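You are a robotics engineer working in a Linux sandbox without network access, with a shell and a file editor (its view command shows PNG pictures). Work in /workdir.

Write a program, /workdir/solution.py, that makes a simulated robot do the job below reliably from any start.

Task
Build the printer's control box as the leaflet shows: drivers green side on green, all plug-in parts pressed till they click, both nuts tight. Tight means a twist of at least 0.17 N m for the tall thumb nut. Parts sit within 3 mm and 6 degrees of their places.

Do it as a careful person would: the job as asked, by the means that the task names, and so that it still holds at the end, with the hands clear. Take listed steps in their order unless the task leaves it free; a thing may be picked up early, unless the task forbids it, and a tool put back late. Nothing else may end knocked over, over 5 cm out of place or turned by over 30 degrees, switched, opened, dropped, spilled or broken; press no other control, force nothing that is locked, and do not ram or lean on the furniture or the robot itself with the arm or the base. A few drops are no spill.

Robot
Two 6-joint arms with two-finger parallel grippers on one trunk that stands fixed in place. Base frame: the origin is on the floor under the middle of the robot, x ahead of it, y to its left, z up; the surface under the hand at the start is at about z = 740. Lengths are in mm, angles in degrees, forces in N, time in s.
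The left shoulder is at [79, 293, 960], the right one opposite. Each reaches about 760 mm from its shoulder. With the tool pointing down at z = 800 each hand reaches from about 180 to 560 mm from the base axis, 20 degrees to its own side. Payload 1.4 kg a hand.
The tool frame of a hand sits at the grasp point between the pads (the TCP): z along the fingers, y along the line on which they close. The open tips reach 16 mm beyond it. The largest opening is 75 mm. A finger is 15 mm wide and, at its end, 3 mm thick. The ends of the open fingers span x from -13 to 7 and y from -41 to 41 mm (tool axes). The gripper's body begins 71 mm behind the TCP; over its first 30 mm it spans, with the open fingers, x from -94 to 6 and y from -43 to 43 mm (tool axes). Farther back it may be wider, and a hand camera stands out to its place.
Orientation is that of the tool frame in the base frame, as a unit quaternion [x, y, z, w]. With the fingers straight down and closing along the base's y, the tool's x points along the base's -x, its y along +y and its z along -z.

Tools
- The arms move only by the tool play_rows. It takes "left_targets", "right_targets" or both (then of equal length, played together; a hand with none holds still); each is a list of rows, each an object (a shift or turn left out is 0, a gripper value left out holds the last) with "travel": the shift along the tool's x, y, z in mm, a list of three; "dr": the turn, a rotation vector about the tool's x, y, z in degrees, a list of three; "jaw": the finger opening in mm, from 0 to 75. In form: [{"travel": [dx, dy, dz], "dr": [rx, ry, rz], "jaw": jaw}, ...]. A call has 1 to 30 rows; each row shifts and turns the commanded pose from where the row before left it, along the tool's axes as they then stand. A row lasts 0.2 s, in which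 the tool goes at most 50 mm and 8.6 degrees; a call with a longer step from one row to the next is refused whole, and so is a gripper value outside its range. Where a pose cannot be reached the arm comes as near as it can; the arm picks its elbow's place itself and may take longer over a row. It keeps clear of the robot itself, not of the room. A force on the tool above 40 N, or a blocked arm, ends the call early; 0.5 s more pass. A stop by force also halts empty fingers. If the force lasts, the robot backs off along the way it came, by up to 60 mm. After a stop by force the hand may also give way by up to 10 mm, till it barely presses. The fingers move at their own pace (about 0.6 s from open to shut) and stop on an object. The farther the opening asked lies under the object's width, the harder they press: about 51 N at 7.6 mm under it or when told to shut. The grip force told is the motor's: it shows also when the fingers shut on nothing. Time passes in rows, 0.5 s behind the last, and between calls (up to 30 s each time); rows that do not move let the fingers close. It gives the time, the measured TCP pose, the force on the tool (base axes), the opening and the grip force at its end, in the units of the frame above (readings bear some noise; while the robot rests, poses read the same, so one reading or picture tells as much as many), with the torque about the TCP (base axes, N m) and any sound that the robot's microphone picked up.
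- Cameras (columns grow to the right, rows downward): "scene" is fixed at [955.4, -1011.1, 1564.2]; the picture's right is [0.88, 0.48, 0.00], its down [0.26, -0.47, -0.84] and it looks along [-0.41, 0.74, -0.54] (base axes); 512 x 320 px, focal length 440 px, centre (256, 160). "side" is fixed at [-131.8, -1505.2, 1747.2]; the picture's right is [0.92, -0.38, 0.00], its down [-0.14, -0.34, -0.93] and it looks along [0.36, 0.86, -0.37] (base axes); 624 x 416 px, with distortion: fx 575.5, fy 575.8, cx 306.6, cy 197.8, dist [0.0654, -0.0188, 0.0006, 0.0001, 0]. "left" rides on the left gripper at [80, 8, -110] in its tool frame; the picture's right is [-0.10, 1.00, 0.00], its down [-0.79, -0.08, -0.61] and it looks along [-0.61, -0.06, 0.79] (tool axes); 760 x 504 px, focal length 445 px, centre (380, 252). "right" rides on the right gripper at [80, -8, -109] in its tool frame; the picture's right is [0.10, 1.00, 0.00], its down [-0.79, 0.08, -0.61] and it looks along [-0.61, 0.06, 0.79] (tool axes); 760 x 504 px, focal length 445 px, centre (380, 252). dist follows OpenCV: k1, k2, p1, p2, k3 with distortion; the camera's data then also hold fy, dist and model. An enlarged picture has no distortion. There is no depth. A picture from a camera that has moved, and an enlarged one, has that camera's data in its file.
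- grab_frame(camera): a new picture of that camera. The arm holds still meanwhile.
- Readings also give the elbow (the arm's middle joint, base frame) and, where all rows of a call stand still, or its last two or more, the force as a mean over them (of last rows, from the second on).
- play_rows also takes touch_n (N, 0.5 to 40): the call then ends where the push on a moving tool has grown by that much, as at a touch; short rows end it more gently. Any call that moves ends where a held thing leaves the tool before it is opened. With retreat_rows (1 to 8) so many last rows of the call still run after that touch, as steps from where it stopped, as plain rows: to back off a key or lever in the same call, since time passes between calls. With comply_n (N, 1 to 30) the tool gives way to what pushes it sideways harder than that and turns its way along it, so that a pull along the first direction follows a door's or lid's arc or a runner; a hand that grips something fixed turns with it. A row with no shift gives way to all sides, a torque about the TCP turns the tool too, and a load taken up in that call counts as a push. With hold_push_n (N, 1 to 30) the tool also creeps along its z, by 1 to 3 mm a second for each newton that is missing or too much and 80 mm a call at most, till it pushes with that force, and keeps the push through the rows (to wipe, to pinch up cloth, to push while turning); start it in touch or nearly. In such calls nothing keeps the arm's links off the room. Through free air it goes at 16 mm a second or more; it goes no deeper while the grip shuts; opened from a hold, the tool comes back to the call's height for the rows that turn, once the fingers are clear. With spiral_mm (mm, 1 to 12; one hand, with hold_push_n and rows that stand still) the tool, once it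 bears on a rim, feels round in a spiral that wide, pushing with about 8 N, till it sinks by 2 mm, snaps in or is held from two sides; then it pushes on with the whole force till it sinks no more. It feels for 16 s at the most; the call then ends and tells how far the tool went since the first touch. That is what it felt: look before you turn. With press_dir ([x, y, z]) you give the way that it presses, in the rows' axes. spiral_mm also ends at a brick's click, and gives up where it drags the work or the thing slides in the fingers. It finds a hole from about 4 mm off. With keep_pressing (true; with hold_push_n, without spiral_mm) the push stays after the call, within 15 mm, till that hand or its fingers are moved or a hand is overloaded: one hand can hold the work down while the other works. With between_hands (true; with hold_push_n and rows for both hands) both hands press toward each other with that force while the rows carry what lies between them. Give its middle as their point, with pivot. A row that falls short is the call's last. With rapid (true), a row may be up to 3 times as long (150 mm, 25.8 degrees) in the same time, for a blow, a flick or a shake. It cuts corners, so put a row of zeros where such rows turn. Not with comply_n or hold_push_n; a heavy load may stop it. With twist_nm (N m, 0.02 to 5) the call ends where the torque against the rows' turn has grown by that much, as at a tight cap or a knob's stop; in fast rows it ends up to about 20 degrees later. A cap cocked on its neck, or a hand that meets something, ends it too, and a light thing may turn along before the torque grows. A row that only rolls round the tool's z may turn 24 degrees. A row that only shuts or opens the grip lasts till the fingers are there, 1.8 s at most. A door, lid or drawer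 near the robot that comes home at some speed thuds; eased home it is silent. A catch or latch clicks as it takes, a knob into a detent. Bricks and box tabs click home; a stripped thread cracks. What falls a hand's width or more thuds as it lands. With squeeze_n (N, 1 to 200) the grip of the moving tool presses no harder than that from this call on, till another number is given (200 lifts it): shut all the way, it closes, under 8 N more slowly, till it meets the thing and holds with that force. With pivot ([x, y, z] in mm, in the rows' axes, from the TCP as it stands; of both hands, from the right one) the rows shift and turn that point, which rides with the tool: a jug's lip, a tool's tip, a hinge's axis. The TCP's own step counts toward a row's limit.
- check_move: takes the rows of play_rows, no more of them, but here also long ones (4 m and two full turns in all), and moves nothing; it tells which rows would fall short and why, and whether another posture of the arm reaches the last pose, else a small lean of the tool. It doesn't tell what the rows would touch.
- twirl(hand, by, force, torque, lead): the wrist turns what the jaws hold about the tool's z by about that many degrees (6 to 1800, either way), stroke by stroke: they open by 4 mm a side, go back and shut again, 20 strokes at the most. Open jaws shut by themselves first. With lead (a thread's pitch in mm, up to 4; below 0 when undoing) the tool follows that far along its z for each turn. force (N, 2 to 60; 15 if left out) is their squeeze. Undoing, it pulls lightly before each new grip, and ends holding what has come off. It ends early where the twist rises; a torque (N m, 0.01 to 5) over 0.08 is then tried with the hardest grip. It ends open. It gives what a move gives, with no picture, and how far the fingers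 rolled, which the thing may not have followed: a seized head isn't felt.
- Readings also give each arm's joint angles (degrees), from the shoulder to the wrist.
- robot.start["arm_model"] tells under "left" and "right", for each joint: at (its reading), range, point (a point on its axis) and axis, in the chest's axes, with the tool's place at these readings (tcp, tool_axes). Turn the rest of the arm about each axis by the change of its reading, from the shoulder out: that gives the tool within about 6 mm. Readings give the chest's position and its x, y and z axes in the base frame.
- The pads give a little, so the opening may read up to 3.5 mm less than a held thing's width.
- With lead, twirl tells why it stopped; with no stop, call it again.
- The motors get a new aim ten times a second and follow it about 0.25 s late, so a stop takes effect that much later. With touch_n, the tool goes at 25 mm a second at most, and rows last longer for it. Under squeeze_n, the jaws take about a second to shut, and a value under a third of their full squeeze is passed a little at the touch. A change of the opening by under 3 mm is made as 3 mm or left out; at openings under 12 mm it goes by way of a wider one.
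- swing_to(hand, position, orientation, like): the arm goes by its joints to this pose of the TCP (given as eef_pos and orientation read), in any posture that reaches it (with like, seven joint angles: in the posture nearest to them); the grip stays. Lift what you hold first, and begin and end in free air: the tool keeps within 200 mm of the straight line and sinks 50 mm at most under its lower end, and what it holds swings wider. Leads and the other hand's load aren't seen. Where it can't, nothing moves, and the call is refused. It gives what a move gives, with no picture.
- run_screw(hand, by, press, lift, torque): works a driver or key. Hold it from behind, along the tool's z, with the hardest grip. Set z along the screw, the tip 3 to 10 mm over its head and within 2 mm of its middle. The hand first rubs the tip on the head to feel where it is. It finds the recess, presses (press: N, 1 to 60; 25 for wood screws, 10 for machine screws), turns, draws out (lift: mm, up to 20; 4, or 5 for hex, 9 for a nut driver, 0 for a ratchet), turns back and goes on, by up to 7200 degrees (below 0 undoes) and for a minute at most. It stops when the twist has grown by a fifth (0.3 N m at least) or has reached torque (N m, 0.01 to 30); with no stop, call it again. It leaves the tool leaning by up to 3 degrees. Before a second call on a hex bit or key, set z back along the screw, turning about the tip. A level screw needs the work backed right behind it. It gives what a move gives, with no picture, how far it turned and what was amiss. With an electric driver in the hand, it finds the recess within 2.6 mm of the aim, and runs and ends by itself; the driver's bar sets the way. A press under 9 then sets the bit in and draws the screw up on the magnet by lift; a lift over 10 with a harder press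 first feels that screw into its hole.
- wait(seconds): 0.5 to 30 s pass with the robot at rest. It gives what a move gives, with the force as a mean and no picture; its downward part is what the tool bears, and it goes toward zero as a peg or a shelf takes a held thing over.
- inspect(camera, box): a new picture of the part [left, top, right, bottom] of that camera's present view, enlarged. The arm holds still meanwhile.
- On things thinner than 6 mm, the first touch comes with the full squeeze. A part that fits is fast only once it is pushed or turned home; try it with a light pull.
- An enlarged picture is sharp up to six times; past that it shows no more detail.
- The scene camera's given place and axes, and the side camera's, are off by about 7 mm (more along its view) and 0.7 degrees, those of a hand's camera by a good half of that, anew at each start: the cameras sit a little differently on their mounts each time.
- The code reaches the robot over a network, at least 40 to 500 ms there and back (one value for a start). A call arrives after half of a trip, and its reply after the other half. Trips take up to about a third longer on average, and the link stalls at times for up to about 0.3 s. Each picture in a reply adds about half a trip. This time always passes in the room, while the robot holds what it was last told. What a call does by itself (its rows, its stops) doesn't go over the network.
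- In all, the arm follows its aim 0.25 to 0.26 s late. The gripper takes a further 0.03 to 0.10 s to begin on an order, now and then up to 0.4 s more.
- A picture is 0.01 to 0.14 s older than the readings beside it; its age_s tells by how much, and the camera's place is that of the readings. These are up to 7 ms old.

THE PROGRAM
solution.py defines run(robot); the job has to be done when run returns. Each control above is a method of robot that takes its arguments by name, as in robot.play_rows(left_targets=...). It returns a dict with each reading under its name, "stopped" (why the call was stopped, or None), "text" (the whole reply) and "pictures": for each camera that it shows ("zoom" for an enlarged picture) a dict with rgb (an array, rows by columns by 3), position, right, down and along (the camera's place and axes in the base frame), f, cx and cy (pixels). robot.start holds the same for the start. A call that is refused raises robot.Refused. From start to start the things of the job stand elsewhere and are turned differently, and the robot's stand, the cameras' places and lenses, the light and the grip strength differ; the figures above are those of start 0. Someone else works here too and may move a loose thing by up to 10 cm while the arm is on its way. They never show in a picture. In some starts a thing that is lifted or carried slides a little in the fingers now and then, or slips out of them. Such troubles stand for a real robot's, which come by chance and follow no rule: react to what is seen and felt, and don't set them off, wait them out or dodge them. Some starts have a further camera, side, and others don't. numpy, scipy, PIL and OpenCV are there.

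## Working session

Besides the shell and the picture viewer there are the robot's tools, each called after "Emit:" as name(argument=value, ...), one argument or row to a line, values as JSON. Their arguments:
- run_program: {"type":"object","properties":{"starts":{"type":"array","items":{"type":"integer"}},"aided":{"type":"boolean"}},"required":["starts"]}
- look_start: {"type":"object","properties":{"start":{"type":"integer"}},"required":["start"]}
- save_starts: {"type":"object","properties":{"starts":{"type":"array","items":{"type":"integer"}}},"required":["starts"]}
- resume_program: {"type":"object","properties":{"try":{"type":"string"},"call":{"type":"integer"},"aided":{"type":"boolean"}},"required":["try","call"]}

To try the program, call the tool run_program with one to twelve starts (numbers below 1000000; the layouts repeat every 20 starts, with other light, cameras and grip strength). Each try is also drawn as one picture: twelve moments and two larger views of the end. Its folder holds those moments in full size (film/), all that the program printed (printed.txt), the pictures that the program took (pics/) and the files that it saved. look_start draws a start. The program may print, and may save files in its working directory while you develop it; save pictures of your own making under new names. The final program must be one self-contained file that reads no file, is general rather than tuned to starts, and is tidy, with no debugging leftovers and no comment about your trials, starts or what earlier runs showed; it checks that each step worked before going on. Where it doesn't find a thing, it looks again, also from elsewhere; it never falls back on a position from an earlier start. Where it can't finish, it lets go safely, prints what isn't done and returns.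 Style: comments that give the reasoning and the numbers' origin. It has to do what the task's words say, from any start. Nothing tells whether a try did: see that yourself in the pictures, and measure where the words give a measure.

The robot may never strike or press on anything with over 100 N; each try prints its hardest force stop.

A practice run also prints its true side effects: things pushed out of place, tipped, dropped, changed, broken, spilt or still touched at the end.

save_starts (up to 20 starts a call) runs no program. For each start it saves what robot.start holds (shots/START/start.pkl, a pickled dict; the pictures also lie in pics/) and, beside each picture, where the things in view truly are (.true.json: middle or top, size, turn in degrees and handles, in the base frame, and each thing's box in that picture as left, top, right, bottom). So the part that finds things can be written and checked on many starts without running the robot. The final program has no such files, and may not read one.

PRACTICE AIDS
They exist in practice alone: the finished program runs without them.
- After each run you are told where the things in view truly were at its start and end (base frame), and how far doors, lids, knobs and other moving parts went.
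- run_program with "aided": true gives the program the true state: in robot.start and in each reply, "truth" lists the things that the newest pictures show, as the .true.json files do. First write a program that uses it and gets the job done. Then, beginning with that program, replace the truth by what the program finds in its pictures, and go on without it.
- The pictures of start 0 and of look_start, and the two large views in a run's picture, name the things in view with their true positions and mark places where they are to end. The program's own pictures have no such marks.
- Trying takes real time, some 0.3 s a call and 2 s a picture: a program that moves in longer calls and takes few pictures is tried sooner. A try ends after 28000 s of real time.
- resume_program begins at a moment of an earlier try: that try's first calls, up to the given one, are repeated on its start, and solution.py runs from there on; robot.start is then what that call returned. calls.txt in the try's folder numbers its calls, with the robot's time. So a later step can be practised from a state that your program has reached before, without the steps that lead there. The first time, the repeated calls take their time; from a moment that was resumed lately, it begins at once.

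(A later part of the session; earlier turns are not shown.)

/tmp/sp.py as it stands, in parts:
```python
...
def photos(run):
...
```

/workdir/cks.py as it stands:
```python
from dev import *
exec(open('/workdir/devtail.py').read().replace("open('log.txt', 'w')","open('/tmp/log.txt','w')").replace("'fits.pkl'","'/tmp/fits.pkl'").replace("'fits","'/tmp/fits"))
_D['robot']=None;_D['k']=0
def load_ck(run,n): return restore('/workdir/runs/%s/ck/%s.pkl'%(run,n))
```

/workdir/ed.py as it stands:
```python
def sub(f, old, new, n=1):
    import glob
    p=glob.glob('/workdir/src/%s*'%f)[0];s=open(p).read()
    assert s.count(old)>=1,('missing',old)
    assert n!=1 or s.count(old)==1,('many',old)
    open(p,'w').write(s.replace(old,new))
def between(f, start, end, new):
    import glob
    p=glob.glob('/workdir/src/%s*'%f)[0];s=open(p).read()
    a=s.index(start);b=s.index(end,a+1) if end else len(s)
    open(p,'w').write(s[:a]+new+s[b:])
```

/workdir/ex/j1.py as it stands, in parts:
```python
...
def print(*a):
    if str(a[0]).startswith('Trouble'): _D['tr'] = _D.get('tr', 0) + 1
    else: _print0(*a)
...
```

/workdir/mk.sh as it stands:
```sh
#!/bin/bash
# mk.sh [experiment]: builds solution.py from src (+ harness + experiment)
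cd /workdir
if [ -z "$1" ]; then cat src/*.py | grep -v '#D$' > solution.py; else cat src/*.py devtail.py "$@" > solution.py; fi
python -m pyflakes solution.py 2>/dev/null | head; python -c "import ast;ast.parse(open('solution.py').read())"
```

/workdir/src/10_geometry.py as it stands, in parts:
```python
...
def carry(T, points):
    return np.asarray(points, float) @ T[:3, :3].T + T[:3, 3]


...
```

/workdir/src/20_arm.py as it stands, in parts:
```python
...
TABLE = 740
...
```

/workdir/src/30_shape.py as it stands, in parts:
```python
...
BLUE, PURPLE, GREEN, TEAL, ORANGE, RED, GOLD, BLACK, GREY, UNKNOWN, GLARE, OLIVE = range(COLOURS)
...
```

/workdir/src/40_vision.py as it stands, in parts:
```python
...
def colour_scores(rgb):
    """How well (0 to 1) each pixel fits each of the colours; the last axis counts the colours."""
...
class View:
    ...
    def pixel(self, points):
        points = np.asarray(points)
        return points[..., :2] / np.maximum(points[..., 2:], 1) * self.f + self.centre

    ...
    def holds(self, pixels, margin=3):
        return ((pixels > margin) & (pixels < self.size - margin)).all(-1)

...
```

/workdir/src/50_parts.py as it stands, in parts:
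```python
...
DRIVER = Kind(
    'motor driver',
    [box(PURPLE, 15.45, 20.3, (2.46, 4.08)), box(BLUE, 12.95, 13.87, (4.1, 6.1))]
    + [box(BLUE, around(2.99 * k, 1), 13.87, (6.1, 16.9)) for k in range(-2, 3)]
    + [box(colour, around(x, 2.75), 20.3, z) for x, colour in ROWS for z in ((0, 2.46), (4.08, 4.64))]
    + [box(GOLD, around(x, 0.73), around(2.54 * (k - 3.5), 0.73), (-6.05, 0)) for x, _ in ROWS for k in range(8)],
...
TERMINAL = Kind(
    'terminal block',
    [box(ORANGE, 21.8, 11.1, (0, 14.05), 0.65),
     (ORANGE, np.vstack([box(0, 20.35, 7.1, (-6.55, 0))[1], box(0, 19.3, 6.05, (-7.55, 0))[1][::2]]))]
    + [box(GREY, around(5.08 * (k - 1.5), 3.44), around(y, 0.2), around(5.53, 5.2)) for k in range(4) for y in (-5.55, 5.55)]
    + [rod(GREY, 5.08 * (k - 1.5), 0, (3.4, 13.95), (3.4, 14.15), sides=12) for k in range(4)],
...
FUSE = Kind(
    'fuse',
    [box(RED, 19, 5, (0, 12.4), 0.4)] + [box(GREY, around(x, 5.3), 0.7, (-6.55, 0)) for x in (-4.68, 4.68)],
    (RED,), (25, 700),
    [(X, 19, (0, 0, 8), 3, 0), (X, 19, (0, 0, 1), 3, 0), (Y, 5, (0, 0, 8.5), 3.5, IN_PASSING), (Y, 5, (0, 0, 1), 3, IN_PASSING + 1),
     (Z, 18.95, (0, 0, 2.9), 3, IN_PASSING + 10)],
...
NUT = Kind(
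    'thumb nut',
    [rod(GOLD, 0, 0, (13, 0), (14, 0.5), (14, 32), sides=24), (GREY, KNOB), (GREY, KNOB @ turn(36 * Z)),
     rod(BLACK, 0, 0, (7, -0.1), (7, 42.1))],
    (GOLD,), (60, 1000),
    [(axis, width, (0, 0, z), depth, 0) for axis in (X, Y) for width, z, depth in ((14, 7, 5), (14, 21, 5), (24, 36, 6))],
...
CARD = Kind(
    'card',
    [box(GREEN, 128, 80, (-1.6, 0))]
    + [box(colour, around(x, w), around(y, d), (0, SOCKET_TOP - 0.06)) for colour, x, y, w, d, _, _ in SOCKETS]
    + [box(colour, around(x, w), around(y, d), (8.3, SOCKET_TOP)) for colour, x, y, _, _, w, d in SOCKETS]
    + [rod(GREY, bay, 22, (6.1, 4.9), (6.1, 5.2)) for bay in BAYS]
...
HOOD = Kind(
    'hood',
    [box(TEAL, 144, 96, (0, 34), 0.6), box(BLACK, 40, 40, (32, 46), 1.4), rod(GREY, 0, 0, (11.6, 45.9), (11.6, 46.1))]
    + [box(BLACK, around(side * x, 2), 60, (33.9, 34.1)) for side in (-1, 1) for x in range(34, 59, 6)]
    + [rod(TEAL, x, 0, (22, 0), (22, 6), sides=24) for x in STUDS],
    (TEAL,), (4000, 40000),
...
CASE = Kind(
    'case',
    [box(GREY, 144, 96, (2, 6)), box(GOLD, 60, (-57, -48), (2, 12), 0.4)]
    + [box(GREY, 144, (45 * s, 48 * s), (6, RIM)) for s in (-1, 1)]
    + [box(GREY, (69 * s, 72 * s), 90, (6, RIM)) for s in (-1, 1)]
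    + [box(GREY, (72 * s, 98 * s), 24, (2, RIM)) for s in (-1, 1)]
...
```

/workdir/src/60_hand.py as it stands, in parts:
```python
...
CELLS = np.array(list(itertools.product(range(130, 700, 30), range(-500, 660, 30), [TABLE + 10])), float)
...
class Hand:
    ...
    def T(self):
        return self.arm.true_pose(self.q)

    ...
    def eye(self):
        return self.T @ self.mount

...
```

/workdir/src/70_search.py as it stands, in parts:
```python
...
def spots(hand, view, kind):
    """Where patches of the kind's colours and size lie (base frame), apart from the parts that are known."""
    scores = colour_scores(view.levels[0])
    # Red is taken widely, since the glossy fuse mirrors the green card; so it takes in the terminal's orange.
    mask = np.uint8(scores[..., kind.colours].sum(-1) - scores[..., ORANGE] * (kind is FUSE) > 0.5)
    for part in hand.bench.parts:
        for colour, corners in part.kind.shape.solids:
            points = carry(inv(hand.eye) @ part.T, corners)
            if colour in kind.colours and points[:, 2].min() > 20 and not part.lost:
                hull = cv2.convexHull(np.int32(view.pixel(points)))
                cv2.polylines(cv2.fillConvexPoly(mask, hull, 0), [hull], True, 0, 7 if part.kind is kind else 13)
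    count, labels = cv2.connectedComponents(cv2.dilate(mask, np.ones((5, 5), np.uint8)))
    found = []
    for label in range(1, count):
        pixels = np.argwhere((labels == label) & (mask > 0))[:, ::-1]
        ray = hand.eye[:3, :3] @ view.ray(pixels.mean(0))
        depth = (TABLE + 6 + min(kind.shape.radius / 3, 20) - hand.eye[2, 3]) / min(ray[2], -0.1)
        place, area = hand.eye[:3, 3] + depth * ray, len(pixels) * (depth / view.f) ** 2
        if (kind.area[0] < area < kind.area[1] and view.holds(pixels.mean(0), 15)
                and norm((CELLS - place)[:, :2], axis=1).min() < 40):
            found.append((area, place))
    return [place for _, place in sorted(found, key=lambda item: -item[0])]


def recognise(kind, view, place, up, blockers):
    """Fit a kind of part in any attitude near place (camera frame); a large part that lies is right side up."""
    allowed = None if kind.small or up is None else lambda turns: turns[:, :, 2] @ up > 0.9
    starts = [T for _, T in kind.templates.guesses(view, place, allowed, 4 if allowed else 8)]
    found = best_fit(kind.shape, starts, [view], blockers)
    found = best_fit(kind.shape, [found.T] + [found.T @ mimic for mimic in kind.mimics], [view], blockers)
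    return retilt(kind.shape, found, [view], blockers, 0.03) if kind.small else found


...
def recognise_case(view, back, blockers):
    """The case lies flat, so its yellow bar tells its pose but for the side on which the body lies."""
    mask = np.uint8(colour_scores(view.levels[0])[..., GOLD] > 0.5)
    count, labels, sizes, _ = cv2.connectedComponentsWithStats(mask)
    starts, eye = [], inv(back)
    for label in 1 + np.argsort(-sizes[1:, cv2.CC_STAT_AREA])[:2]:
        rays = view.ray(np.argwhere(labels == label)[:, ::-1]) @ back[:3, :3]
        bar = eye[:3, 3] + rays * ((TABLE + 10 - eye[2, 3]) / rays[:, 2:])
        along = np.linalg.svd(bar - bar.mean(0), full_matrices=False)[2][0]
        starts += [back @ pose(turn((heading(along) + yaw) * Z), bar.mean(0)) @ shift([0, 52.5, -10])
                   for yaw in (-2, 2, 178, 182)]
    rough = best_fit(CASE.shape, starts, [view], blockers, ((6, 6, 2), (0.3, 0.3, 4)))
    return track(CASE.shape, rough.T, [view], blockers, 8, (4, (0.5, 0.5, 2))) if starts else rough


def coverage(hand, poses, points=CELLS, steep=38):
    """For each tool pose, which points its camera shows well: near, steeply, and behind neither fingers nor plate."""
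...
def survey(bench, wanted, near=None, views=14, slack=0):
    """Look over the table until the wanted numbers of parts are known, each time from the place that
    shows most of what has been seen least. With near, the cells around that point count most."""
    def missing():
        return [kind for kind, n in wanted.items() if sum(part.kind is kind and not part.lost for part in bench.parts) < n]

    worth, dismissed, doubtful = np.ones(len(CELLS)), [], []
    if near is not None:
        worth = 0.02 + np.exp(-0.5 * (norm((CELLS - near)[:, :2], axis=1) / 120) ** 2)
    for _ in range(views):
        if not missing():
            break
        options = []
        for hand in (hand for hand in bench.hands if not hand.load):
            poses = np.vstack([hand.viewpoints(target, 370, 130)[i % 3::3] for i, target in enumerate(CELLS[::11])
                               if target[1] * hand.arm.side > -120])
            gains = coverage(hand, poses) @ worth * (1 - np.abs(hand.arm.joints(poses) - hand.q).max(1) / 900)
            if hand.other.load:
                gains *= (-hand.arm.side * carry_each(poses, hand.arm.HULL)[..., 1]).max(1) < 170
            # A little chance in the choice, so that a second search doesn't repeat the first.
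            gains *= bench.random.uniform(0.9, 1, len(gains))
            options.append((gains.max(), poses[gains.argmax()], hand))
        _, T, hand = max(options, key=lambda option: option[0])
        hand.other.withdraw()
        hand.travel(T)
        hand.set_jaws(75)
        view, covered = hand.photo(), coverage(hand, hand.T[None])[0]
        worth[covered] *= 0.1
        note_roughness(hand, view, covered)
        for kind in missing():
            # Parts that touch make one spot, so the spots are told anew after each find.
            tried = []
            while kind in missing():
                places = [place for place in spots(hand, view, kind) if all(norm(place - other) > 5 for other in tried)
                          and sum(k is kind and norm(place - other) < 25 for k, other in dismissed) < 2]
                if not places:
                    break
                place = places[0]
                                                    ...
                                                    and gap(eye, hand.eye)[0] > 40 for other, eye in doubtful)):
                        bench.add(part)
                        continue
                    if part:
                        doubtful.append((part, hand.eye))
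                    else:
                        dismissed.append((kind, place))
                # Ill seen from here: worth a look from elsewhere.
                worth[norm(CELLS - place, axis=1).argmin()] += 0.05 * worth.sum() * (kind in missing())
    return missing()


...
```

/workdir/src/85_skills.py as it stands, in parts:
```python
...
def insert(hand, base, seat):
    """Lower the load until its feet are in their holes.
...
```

View /workdir/v/a.png

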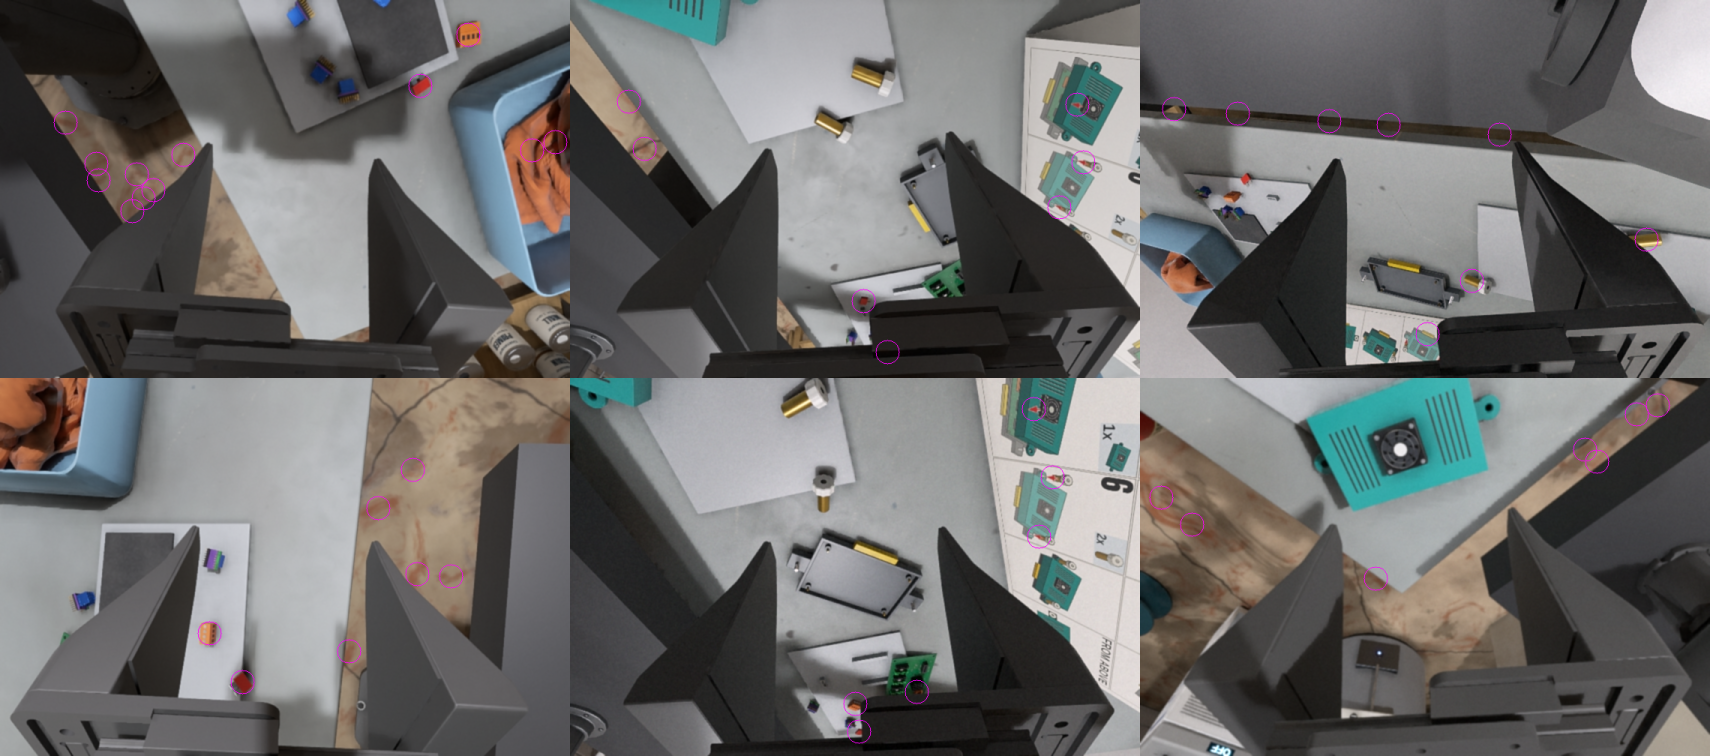

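```bash
cd /workdir && cat > /tmp/sp5.py <<'EOF'
import sys; sys.path.insert(0,'/tmp')
from sp import *
def spots2(hand, view, kind, scores):
    mask = np.uint8(scores[..., kind.colours].sum(-1) - scores[..., ORANGE] * (kind is FUSE) > 0.5)
    for part in hand.bench.parts:
        for colour, corners in part.kind.shape.solids:
            if colour not in kind.colours: continue
            points = carry(inv(eye) @ part.T, corners)
            if colour in kind.colours and points[:, 2].min() > 20 and not part.lost:
                hull = cv2.convexHull(np.int32(view.pixel(points)))
                cv2.polylines(cv2.fillConvexPoly(mask, hull, 0), [hull], True, 0, 7 if part.kind is kind else 13)
    wide=cv2.dilate(mask, np.ones((5, 5), np.uint8))
    count, labels = cv2.connectedComponents(wide)
    tint=view.levels[0]/(view.levels[0].max(2,keepdims=True)+8)
    found = []
    for label in range(1, count):
        own=(labels == label) & (mask > 0)
        pixels = np.argwhere(own)[:, ::-1]
        ray = eye[:3, :3] @ view.ray(pixels.mean(0))
        depth = (TABLE + 6 + min(kind.shape.radius / 3, 20) - eye[2, 3]) / min(ray[2], -0.1)
        place, area = eye[:3, 3] + depth * ray, len(pixels) * (depth / view.f) ** 2
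        if (kind.area[0] < area < kind.area[1] and view.holds(pixels.mean(0), 15)
                and norm((CELLS - place)[:, :2], axis=1).min() < 40):
            ring=(cv2.dilate(np.uint8(own),np.ones((13,13),np.uint8))>wide)
            a=np.median(tint[own],0);b=np.median(tint[ring],0)
            found.append((area, place,np.ptp(a-b),np.ptp(a),np.ptp(b)))
    return found
out=[]
for run in sorted(os.listdir('/workdir/runs')):
    if run[:3] not in('024','026'): continue
    parts=None
    for b,h,v,f in photos(run):
        if parts is None: parts=b.parts
        scores=colour_scores(v.levels[0]);eye=h.eye
        for kind in (DRIVER,TERMINAL,FUSE,NUT,CASE,HOOD,CARD):
            b.parts=[p for p in parts if p.kind is not kind]
            for area,place,c,sa,sb in spots2(h,v,kind,scores):
                d=min([norm((p.middle-place)[:2]) for p in parts if p.kind is kind],default=999)
                out.append((run,f,kind.name,place,d,(c,sa,sb,area),bool(coverage(h,h.T[None],place[None]).all())))
pickle.dump(out,open('/tmp/sp.pkl','wb'))
o=out
for k in sorted({e[2] for e in o}):
    lim={'case':65,'hood':60,'card':60}.get(k,25)
    t=[e for e in o if e[2]==k and e[4]<lim];f=[e for e in o if e[2]==k and e[4]>=lim]
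    print(k,len(t),len(f))
    for nm,i in (('contrast',0),('sat',1),('ring',2)):
        print('  ',nm,'true',np.percentile([e[5][i] for e in t],[0,2,10,50,90,98,100]),'false',np.percentile([e[5][i] for e in f],[0,10,25,50,75,90,95,100]) if f else '')
EOF
export OMP_NUM_THREADS=1; time python /tmp/sp5.py
```

```text
card 76 3
   contrast true [0.2 0.2 0.4 0.5 0.6 0.6 0.7] false [0.4 0.5 0.5 0.5 0.5 0.5 0.5 0.5]
   sat true [0.3 0.3 0.4 0.5 0.6 0.6 0.6] false [0.4 0.4 0.4 0.5 0.5 0.5 0.5 0.5]
   ring true [0.  0.  0.  0.  0.1 0.2 0.4] false [0.  0.  0.  0.  0.1 0.1 0.1 0.1]
case 52 74
   contrast true [0.4 0.4 0.5 0.6 0.8 0.8 0.8] false [0.  0.1 0.2 0.4 0.6 0.7 0.7 0.9]
   sat true [0.4 0.4 0.5 0.7 0.8 0.8 0.8] false [0.4 0.4 0.4 0.4 0.6 0.7 0.7 0.8]
   ring true [0.  0.  0.  0.  0.1 0.1 0.1] false [0.  0.  0.  0.3 0.4 0.6 0.7 0.7]
fuse 71 786
   contrast true [0.3 0.3 0.4 0.6 0.7 0.7 0.8] false [0.  0.  0.1 0.1 0.2 0.4 0.4 1. ]
   sat true [0.3 0.3 0.4 0.6 0.7 0.8 0.8] false [0.3 0.3 0.4 0.4 0.4 0.4 0.5 0.8]
   ring true [0.  0.  0.  0.  0.1 0.1 0.1] false [0.  0.  0.2 0.3 0.3 0.3 0.4 0.8]
hood 61 8
   contrast true [0.3 0.4 0.4 0.6 0.6 0.7 0.7] false [0.5 0.5 0.6 0.6 0.6 0.6 0.6 0.6]
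   sat true [0.4 0.4 0.4 0.6 0.6 0.7 0.7] false [0.6 0.6 0.6 0.6 0.6 0.6 0.6 0.6]
   ring true [0.  0.  0.  0.  0.  0.1 0.1] false [0. 0. 0. 0. 0. 0. 0. 0.]
motor driver 279 9
   contrast true [0.3 0.3 0.4 0.5 0.7 0.8 0.9] false [0.3 0.4 0.4 0.4 0.6 0.6 0.7 0.7]
   sat true [0.3 0.3 0.4 0.5 0.7 0.7 0.7] false [0.3 0.4 0.4 0.4 0.5 0.6 0.6 0.7]
   ring true [0.  0.  0.  0.  0.1 0.1 0.2] false [0.  0.  0.  0.  0.1 0.1 0.1 0.1]
terminal block 50 175
   contrast true [0.4 0.5 0.5 0.6 0.7 0.7 0.8] false [0.  0.1 0.1 0.1 0.2 0.4 0.6 0.7]
   sat true [0.5 0.5 0.5 0.6 0.7 0.8 0.8] false [0.5 0.5 0.5 0.5 0.6 0.6 0.7 0.7]
   ring true [0.  0.  0.  0.  0.1 0.2 0.3] false [0.  0.2 0.4 0.4 0.4 0.5 0.6 0.7]
thumb nut 114 315
   contrast true [0.4 0.5 0.5 0.6 0.6 0.6 0.6] false [0.  0.1 0.3 0.4 0.5 0.6 0.7 0.9]
   sat true [0.5 0.5 0.5 0.6 0.6 0.6 0.6] false [0.4 0.4 0.4 0.4 0.5 0.6 0.6 0.8]
   ring true [0.  0.  0.  0.  0.  0.1 0.1] false [0.  0.  0.  0.1 0.4 0.5 0.6 0.7]
real	1m31.395s
user	1m31.828s
sys	0m0.830s
```

```bash
cd /workdir && cp -r src bak_ctx11 && cat > /tmp/e.py <<'EOF'
import sys; sys.path.insert(0,'/workdir')
from ed import *
between('70','    count, labels = cv2.connectedComponents(cv2.dilate(mask','def recognise(kind','''    count, labels = cv2.connectedComponents(cv2.dilate(mask, np.ones((5, 5), np.uint8)))
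    found, tints = [], view.levels[0] / (view.levels[0].max(2, keepdims=True) + 8)
    for label in range(1, count):
        patch = (labels == label) & (mask > 0)
        pixel = np.argwhere(patch).mean(0)[::-1]
        ray = eye[:3, :3] @ view.ray(pixel)
        depth = (TABLE + 6 + min(kind.shape.radius / 3, 20) - eye[2, 3]) / min(ray[2], -0.1)
        place, area = eye[:3, 3] + depth * ray, patch.sum() * (depth / view.f) ** 2
        if kind.area[0] < area < kind.area[1] and view.holds(pixel, 15) and norm((CELLS - place)[:, :2], axis=1).min() < 40:
            # A part stands out from what it lies on; the blotches of the floor don't.
            rim = (cv2.dilate(np.uint8(patch), np.ones((13, 13), np.uint8)) > 0) & (labels != label)
            contrast = np.ptp(np.median(tints[patch], axis=0) - np.median(tints[rim], axis=0))
            if contrast > 0.2 or kind in (CARD, HOOD):
                found.append((area * contrast ** 2, place))
    return [place for _, place in sorted(found, key=lambda item: -item[0])]


''')
sub('70','''    scores = colour_scores(view.levels[0])
    # Red is''','''    scores, eye = colour_scores(view.levels[0]), hand.eye
    # Red is''')
sub('70','points = carry(inv(hand.eye) @ part.T, corners)','points = carry(inv(eye) @ part.T, corners)')
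sub('70','cv2.CC_STAT_AREA])[:2]','cv2.CC_STAT_AREA])[:3]')
sub('70','''    worth, dismissed, doubtful = np.ones(len(CELLS)), [], []
    if near is not None:
        worth = 0.02 + np.exp(-0.5 * (norm((CELLS - near)[:, :2], axis=1) / 120) ** 2)
''','''    middle, spread = (CELLS.mean(0) * X, 400) if near is None else (near, 120)
    worth = 0.02 + np.exp(-0.5 * (norm((CELLS - middle)[:, :2], axis=1) / spread) ** 2)
    eyes, dismissed, doubtful = [], [], []
''')
sub('70','''            # A little chance''','''            for eye in eyes:
                gains *= norm((poses @ hand.mount - eye)[:, :3, 3], axis=1) > 50
            # A little chance''')
sub('70','''        worth[covered] *= 0.1
''','''        worth[covered] *= 0.1
        eyes.append(hand.eye)
''')
sub('70','''worth[norm(CELLS - place, axis=1).argmin()] += 0.05 * worth.sum() * (kind in missing())''','''if kind in missing():
                    worth[norm(CELLS - place, axis=1).argmin()] = 5''')
EOF
python /tmp/e.py && sed -n 1,40p src/70_search.py && cat ed.py && cat smoke.py | head -40
```

```text
# ---------------------------------------------------------------------------
# Finding the parts, and calibrating the arms on the way
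# ---------------------------------------------------------------------------

def spots(hand, view, kind):
    """Where patches of the kind's colours and size lie (base frame), apart from the parts that are known."""
    scores, eye = colour_scores(view.levels[0]), hand.eye
    # Red is taken widely, since the glossy fuse mirrors the green card; so it takes in the terminal's orange.
    mask = np.uint8(scores[..., kind.colours].sum(-1) - scores[..., ORANGE] * (kind is FUSE) > 0.5)
    for part in hand.bench.parts:
        for colour, corners in part.kind.shape.solids:
            points = carry(inv(eye) @ part.T, corners)
            if colour in kind.colours and points[:, 2].min() > 20 and not part.lost:
                hull = cv2.convexHull(np.int32(view.pixel(points)))
                cv2.polylines(cv2.fillConvexPoly(mask, hull, 0), [hull], True, 0, 7 if part.kind is kind else 13)
    count, labels = cv2.connectedComponents(cv2.dilate(mask, np.ones((5, 5), np.uint8)))
    found, tints = [], view.levels[0] / (view.levels[0].max(2, keepdims=True) + 8)
    for label in range(1, count):
        patch = (labels == label) & (mask > 0)
        pixel = np.argwhere(patch).mean(0)[::-1]
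        ray = eye[:3, :3] @ view.ray(pixel)
        depth = (TABLE + 6 + min(kind.shape.radius / 3, 20) - eye[2, 3]) / min(ray[2], -0.1)
        place, area = eye[:3, 3] + depth * ray, patch.sum() * (depth / view.f) ** 2
        if kind.area[0] < area < kind.area[1] and view.holds(pixel, 15) and norm((CELLS - place)[:, :2], axis=1).min() < 40:
            # A part stands out from what it lies on; the blotches of the floor don't.
            rim = (cv2.dilate(np.uint8(patch), np.ones((13, 13), np.uint8)) > 0) & (labels != label)
            contrast = np.ptp(np.median(tints[patch], axis=0) - np.median(tints[rim], axis=0))
            if contrast > 0.2 or kind in (CARD, HOOD):
                found.append((area * contrast ** 2, place))
    return [place for _, place in sorted(found, key=lambda item: -item[0])]


def recognise(kind, view, place, up, blockers):
    """Fit a kind of part in any attitude near place (camera frame); a large part that lies is right side up."""
    allowed = None if kind.small or up is None else lambda turns: turns[:, :, 2] @ up > 0.9
    starts = [T for _, T in kind.templates.guesses(view, place, allowed, 4 if allowed else 8)]
    found = best_fit(kind.shape, starts, [view], blockers)
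    found = best_fit(kind.shape, [found.T] + [found.T @ mimic for mimic in kind.mimics], [view], blockers)
def sub(f, old, new, n=1):
    import glob
    p=glob.glob('/workdir/src/%s*'%f)[0];s=open(p).read()
    assert s.count(old)>=1,('missing',old)
    assert n!=1 or s.count(old)==1,('many',old)
    open(p,'w').write(s.replace(old,new))
def between(f, start, end, new):
    import glob
    p=glob.glob('/workdir/src/%s*'%f)[0];s=open(p).read()
    a=s.index(start);b=s.index(end,a+1) if end else len(s)
    open(p,'w').write(s[:a]+new+s[b:])
import os,sys,time
os.makedirs('/tmp/smoke',exist_ok=True);sys.path.insert(0,'/workdir');os.chdir('/tmp/smoke')
from fake import Fake
G={'__name__':'sol'};exec(compile(open('/workdir/solution.py').read(),'solution.py','exec'),G)
G['Job'].TRIES=1
t=time.time();G['run'](Fake(G));print('ok',time.time()-t)
```

```bash
cd /workdir && python - <<'EOF'
from ed import *
sub('70','worth = 0.02 + np.exp','worth = 0.04 + np.exp')
sub('70','.argmin()] = 5','.argmin()] = 4')
EOF
export OMP_NUM_THREADS=1; ./mk.sh ex/j1.py && timeout 550 python smoke.py 2>&1 | tail -5; cat src/85_skills.py
```

```text
SKIP 0 Trouble('gave up after 1 tries')
cut
troubles 1 real 7 cpu 8
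ok 7.440909147262573


# ---------------------------------------------------------------------------
# Skills: taking, passing, and setting in
# ---------------------------------------------------------------------------

def close_in(hand, part, grasp):
    """Bring the open fingers round a part in steps. After each the part is measured anew by this
    hand's own camera, so the arm's errors drop out."""
    planned, passed, seen = part.T, part is hand.other.load, False
    mark = hand.bench.top if part in hand.bench.built else part
    hand.travel(part.T @ grasp.T @ shift(-STANDOFF * Z))
    # Where a finger has found no room, open less widely.
    hand.set_jaws(grasp.width + 2 * (PLAY if passed or not part.failed else 2.5))
    for back in (STANDOFF, 24, 9):
        hand.settle(part.T @ grasp.T @ shift(-back * Z), 1.5 if back > 20 else 0.8, tries=2)
        if gap(hand.T, part.T @ grasp.T)[0] > back + 20:
            raise Trouble(f'the {hand.name} hand does not get to the {part.kind.name}')
        # Close up, the hand's shadow or the plate may hide it.
        seen |= hand.measure(mark, 4 if seen else 14, (3 if seen else 8, 3 if passed or seen else 8))
        if back < STANDOFF and not seen:
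            part.lost = not passed
            raise Trouble(f'the {part.kind.name} is not where it was')
        if gap(planned, part.T)[1] > 12:
            if passed:
                hand.other.hold = part.kind.pinched(hand.other.hold.at(inv(part.T) @ hand.other.T))
            raise Trouble(f'the {part.kind.name} is turned otherwise than it seemed')
    hand.settle(part.T @ grasp.T @ shift(-4 * Z), 0.6, tries=3)
    hand.settle(part.T @ grasp.T, 0.8, tries=2)
    # A finger may have come down on the rim of a board. That will do if the pads have enough of the part.
    kind, got = part.kind, grasp.at(inv(part.T) @ hand.T)
    short = (inv(got.T) @ grasp.T)[2, 3] > grasp.depth - (0.5 if hand.touching else -1)
    if short and (passed or not kind.small or kind.overlap(kind.pinched(got).T, got.width, 0.7) < 3):
        raise Trouble(f'something is in the way beside the {part.kind.name}')


def grip(hand, part, grasp):
    """Shut the fingers. The pads give by up to 3.5 mm; they centre the part and line it up."""
    hand.shut()
    if not max(grasp.width - 4.5, 0.8) < hand.opening < grasp.width + 2:
        part.lost = part is not hand.other.load
        raise Trouble(f'the {hand.name} hand missed the {part.kind.name}')
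    hand.load, hand.hold = part, part.kind.pinched(grasp.at(inv(part.T) @ hand.T))


def let_go(hand, opening, back=STANDOFF):
    hand.load = None
    hand.set_jaws(opening)
    hand.follow([hand.T @ shift(-back * Z)], pace=12)


def take(hand, part, grasp):
    """Grip a part that lies or that the other hand holds. If that fails, back off and shun this grasp,
    unless it was planned on a wrong attitude."""
    planned = part.T
    try:
        close_in(hand, part, grasp)
        grip(hand, part, grasp)
    except Trouble:
        if gap(planned, part.T)[1] <= 12:
            part.failed.append(grasp)
        let_go(hand, max(hand.opening, grasp.width + 2 * PLAY))
        raise
    part.failed = []


def check_load(hand):
    """Measure how the load sits in the fingers. If that fits poorly it may have swung far round, so
    look for it in any attitude; or the light may spoil the picture, so turn the hand a little."""
    def worth(found):
        held = kind.overlap(inv(hand.mount @ found.T) @ shift(2 * Z), hand.opening + 1, 2.5) > 0
        return found.score * (kind.accepts(found) and held)

    part, kind = hand.load, hand.load.kind
    for _ in range(3):
        view, blockers = hand.zoom(part.corners, 12), hand.blockers(part)
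        found = hand.locate(part, 8, (4, 6), [view])
        if worth(found) < SURE:
            pads = carry(hand.T, [12 * Z])
            view = hand.zoom(pads, 1.8 * kind.shape.radius)
            other = max((recognise(kind, view, carry(inv(hand.eye), place), None, blockers)
                         for place in (part.middle, pads[0])), key=worth)
            if worth(other) > max(worth(found) + CLEARLY, 1):
                found = other
        if worth(found) and hand.note(part, found, view, blockers):
            return
        hand.travel(hand.T @ spin(25 * np.sign(hand.q[5]) * hand.arm.side * Z))
    raise Trouble(f'the {kind.name} does not show in the {hand.name} hand')


def lift(hand):
    """Go straight up; and with a load, which may slip out, away from the table's near edge."""
    hand.follow([shift(25 * Z) @ hand.T], pace=10)
    T = hand.kept_out(hand.T, hand.extent)
    inward = shift(over(400, T[0, 3]) * X) @ T
    hand.follow(hand.arm.line(hand.T, T) + [inward] * bool(hand.load and hand.arm.room(inward) > 4))


def pick(hand, part, grasp):
    hand.other.withdraw()
    take(hand, part, grasp)
    lift(hand)
    check_load(hand)


def hand_over(giver, grasp, T):
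    """The giver holds its load out at pose T, and the other hand takes it with this grasp."""
    taker, part = giver.other, giver.load
    taker.withdraw()
    giver.travel(T)
    giver.settle(T, 3, tries=1)
    planned = giver.hold
    check_load(giver)
    if gap(planned.T, giver.hold.T)[1] > 10 or not np.isfinite(pass_costs(part.kind, [giver.hold], [grasp], -1)).all():
        raise Trouble(f'the {part.kind.name} has slid in the {giver.name} hand')
    take(taker, part, grasp)
    let_go(giver, giver.hold.width + 2 * PLAY, STANDOFF + 15)
    giver.withdraw()
    check_load(taker)


def push(hand, force, rows=5, **options):
    """Bear straight down with this force (N); through free air the tool goes about 16 mm a second."""
    stopped = hand.play([{}] * rows, hold_push_n=force, press_dir=hand.downward, **options)['stopped']
    if stopped:
        raise Trouble(f'the {hand.name} hand was stopped: {stopped}')


def release(hand):
    """Let the bent arm relax before opening, lest it spring aside and take the part along.
    Tells whether that went smoothly."""
    opening, hand.load, smooth = hand.hold.width + 2 * PLAY, None, False
    with contextlib.suppress(Trouble):
        push(hand, 2)
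        smooth = not hand.play([{}] * 5, comply_n=1)['stopped']
    with contextlib.suppress(Trouble):
        let_go(hand, opening)
    return smooth


def misfit(part, base, seat):
    """How far the part's feet are off their places sideways, and how high the highest of them is."""
    feet = part.kind.feet
    off = carry(inv(base.T @ seat) @ part.T, feet) - feet
    return norm(off[:, :2], axis=1).max(), off[:, 2].max()


def watch(watcher, T):
    """Set a hand to look on while the other holds its load at pose T. It measures the box first, then stands still."""
    bench, hand, card = watcher.bench, watcher.other, watcher.bench.top
    hand.withdraw()
    watcher.travel(lookout(watcher, T))
    watcher.set_jaws(75)
    L('watch', watcher.name, watcher.eye[:3, 3] - card.middle)  #D
    if not watcher.measure(card, 14, (8, 3)):
        card.lost = True
        raise Trouble('the box is not where it was')
    watcher.measure(bench.built[0], 3, (1, 1))


def compare(hand, base, seat, reach):
    """Measure the load and what it goes on through the same lens, so that the camera's errors cancel.
    The hood hides the case, so there it is the lens of the other hand, which has seen the case before."""
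    part, before = hand.load, hand.hold.T
    if part.kind is HOOD:
        shows = hand.other.measure(part, reach, (reach / 2, 3))
        hand.hold = hand.hold.at(inv(part.T) @ hand.T)
        return shows
    near = hand.zoom(np.vstack([part.corners, carry(base.T @ seat, part.kind.bulk.corners)]), 4)
    if not hand.measure(part, 4, (2, 4), [near]):
        check_load(hand)
    if gap(before, hand.hold.T)[1] > 15:
        raise Trouble(f'the {part.kind.name} has turned in the {hand.name} hand')
    views = [hand.zoom(base.corners, reach + 2)] + [near] * part.kind.small
    return hand.measure(base, reach, (reach / 2, 2), views)


def hover(hand, base, seat, height):
    """The tool's pose with the load's feet this high over their holes."""
    return base.T @ seat @ shift((hand.load.kind.entry + height) * Z) @ hand.hold.T


def aim(hand, base, seat):
    """Bring the feet close over the seat. The joints have some backlash that the readings don't show,
    so the last word is the camera's."""
    def aimed(within):
        sideways, high = misfit(hand.load, base, seat)
        L('aim', height, '%.1f' % sideways, off(hand, base, seat))  #D
        return sideways < within and high < hand.load.kind.entry + 5.5

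    height = 7
    hand.follow([hover(hand, base, seat, height)], pace=10)
    for _ in range(4):
        compare(hand, base, seat, 4)
        if aimed(0.8):
            return
        for _ in range(4):
            height = max(height - 1.3, 3)
            hand.follow([hover(hand, base, seat, height)], pace=10)
            if aimed(0.6):
                break


# If well aimed tries miss, the load is measured a little wrongly; then the aim goes round the seat.
ASIDE = [0 * X] * 2 + [radius * turn(degrees * Z) @ X for radius, first in ((1.1, 0), (1.7, 45), (2.4, 0))
                       for degrees in first + np.array([0, 180, 90, 270])]


def insert(hand, base, seat):
    """Lower the load until its feet are in their holes.

    Each move of the soft arm ends up to a millimetre off, about the play that the feet have, and the
    arm is too soft to slide them sideways. So aim, touch down lightly, and on a miss lift and aim anew.
    """
    part, kind, misses = hand.load, hand.load.kind, 0
    hand.other.withdraw()
    if kind is HOOD:
        watch(hand.other, hover(hand, base, seat, 0))
    hand.travel(hover(hand, base, seat, 32))
    seen = compare(hand, base, seat, 14)
    hand.follow([hover(hand, base, seat, 16)], pace=10)
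    seen |= compare(hand, base, seat, 6 if seen else 14)
    for _ in range(seen * (len(ASIDE) if kind.small else 8)):
        target = seat @ shift(ASIDE[misses])
        aim(hand, base, target)
        push(hand, 4, rows=5 + int(kind.entry / 2))
        compare(hand, base, seat, 4)
        L('peck', misses, kind.name, '%.1f %.1f' % misfit(part, base, seat), off(hand, base, seat), 'votes %.2f' % part.votes)  #D
        sideways, high = misfit(part, base, seat)
        # From 2.2 mm off, a driver's pins go down outside the socket's walls.
        if high < kind.entry - kind.caught and sideways < (1.6 if kind is DRIVER else 4):
            return
        misses += misfit(part, base, target)[0] < 1
        hand.follow([shift((kind.entry + 7 - high) * Z) @ hand.T], pace=10)
    base.lost = True
    part.failed.append(hand.hold)
    raise Trouble(f'the {kind.name} does not find its place')


def press_home(hand):
    """Push harder and harder, up to the 30 N that the tool allows, until the part clicks."""
    for force in (12, 19, 24, 27, 30, 30):
        if 'snap' in hand.bench.heard:
            break
        push(hand, force)
    if 'snap' not in hand.bench.heard:
        push(hand, 2)
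        hand.load.failed.append(hand.hold)
        raise Trouble(f'the {hand.load.kind.name} does not click')


def sits(hand, part, base, seat):
    """Whether the part, let go, shows on its seat: within the task's 3 mm and 6 degrees.

    Under the hood little of the case shows, but a hood that isn't on its studs lies aslant or far off.
    """
    if part.kind is HOOD:
        hand = hand.other
    else:
        hand.measure(base, 8, (4, 2))
    if not hand.measure(part, 8, (4, 4)):
        return False
    distance, degrees = gap(base.T @ seat, part.T)
    L('sits', part.kind.name, '%.1f %.1f' % (distance, degrees), (inv(base.T @ seat) @ part.T)[:3, 3], turn_of(inv(base.T @ seat) @ part.T))  #D
    return distance < (7 if part.kind is HOOD else 2.6) and degrees < {CARD: 2.2, HOOD: 3.3}.get(part.kind, 5)


def wind(hand, stud, degrees, **options):
    """Carry the hand round a stud (a pose, with z along it), clockwise from above."""
    steps = np.linspace(0, degrees, int(abs(degrees) / 7.5) + 2)[1:]
    return hand.follow([stud @ spin(-step * Z) @ inv(stud) @ hand.T for step in steps], **options)


def bear_on(hand, T, force, **options):
    """Press down with shut fingertips at pose T."""
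    hand.travel(shift(30 * Z) @ T)
    hand.shut()
    hand.settle(shift(8 * Z) @ T, 1, tries=3)
    push(hand, 5, rows=8)
    if gap(hand.T, T)[0] > 12:
        raise Trouble(f'the {hand.name} hand does not bear where it should')
    push(hand, force, **options)


# Squeeze (N) and twist (N m) for a nut. While it runs freely the squeeze is light, since a hard one rocks the
# box. The last twist is half as much again as the task's 0.17, since it is only reckoned from the motors.
RUNNING, TIGHTENING = (14, 0.1), (200, 0.26)


def screw_down(hand, nut, hood, seat, grasp, stroke):
    """Turn the nut stroke by stroke until it is down, and then until two strokes running end at the full twist.

    The fingers go by the hood, which shows far better than the nut between them. The nut is down after
    6 turns; 10 leave room for slip.
    """
    opening, down, stops = 40, False, 0
    close_in(hand, hood, Grasp(grasp, opening - 2 * PLAY, 6))
    # The box may creep round, but the hand has been planned with little room to follow that.
    from_stud = shift(-(hood.T @ seat)[:3, 3]) @ hood.T @ grasp
    for turned in range(stroke, 10 * 360, stroke):
        squeeze, twist = TIGHTENING if down else RUNNING
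        try:
            hand.shut(squeeze)
            if abs(hand.opening - 23) > 4:
                hand.bench.built.remove(nut)
                nut.lost = True
                raise Trouble('the nut is not on its stud')
            start = hand.T
            stopped = wind(hand, hood.T @ seat, stroke, twist_nm=twist)
            L('stroke', down, stopped, '%.0f' % gap(start, hand.T)[1], 'w', hand.opening, 'at', (inv(hood.T @ seat) @ hand.T)[:3, 3], 'F', np.array(hand.read('contact_force')), 'Tq', np.array(hand.read('ft_torque')) * 100, tru('nut', nut), tru('case'))  #D
        finally:
            hand.set_jaws(opening)
        stops = stops + 1 if down and stopped else 0
        down = down or stopped or turned > 6 * 360
        if stops == 2:
            return
        wind(hand, hood.T @ seat, -gap(start, hand.T)[1])
        if not hand.measure(hood, 8, (4, 2)):
            raise Trouble('the box has moved')
        hand.settle(shift((hood.T @ seat)[:3, 3]) @ from_stud, 1.2, tries=2)
    raise Trouble('the nut does not come tight')
```

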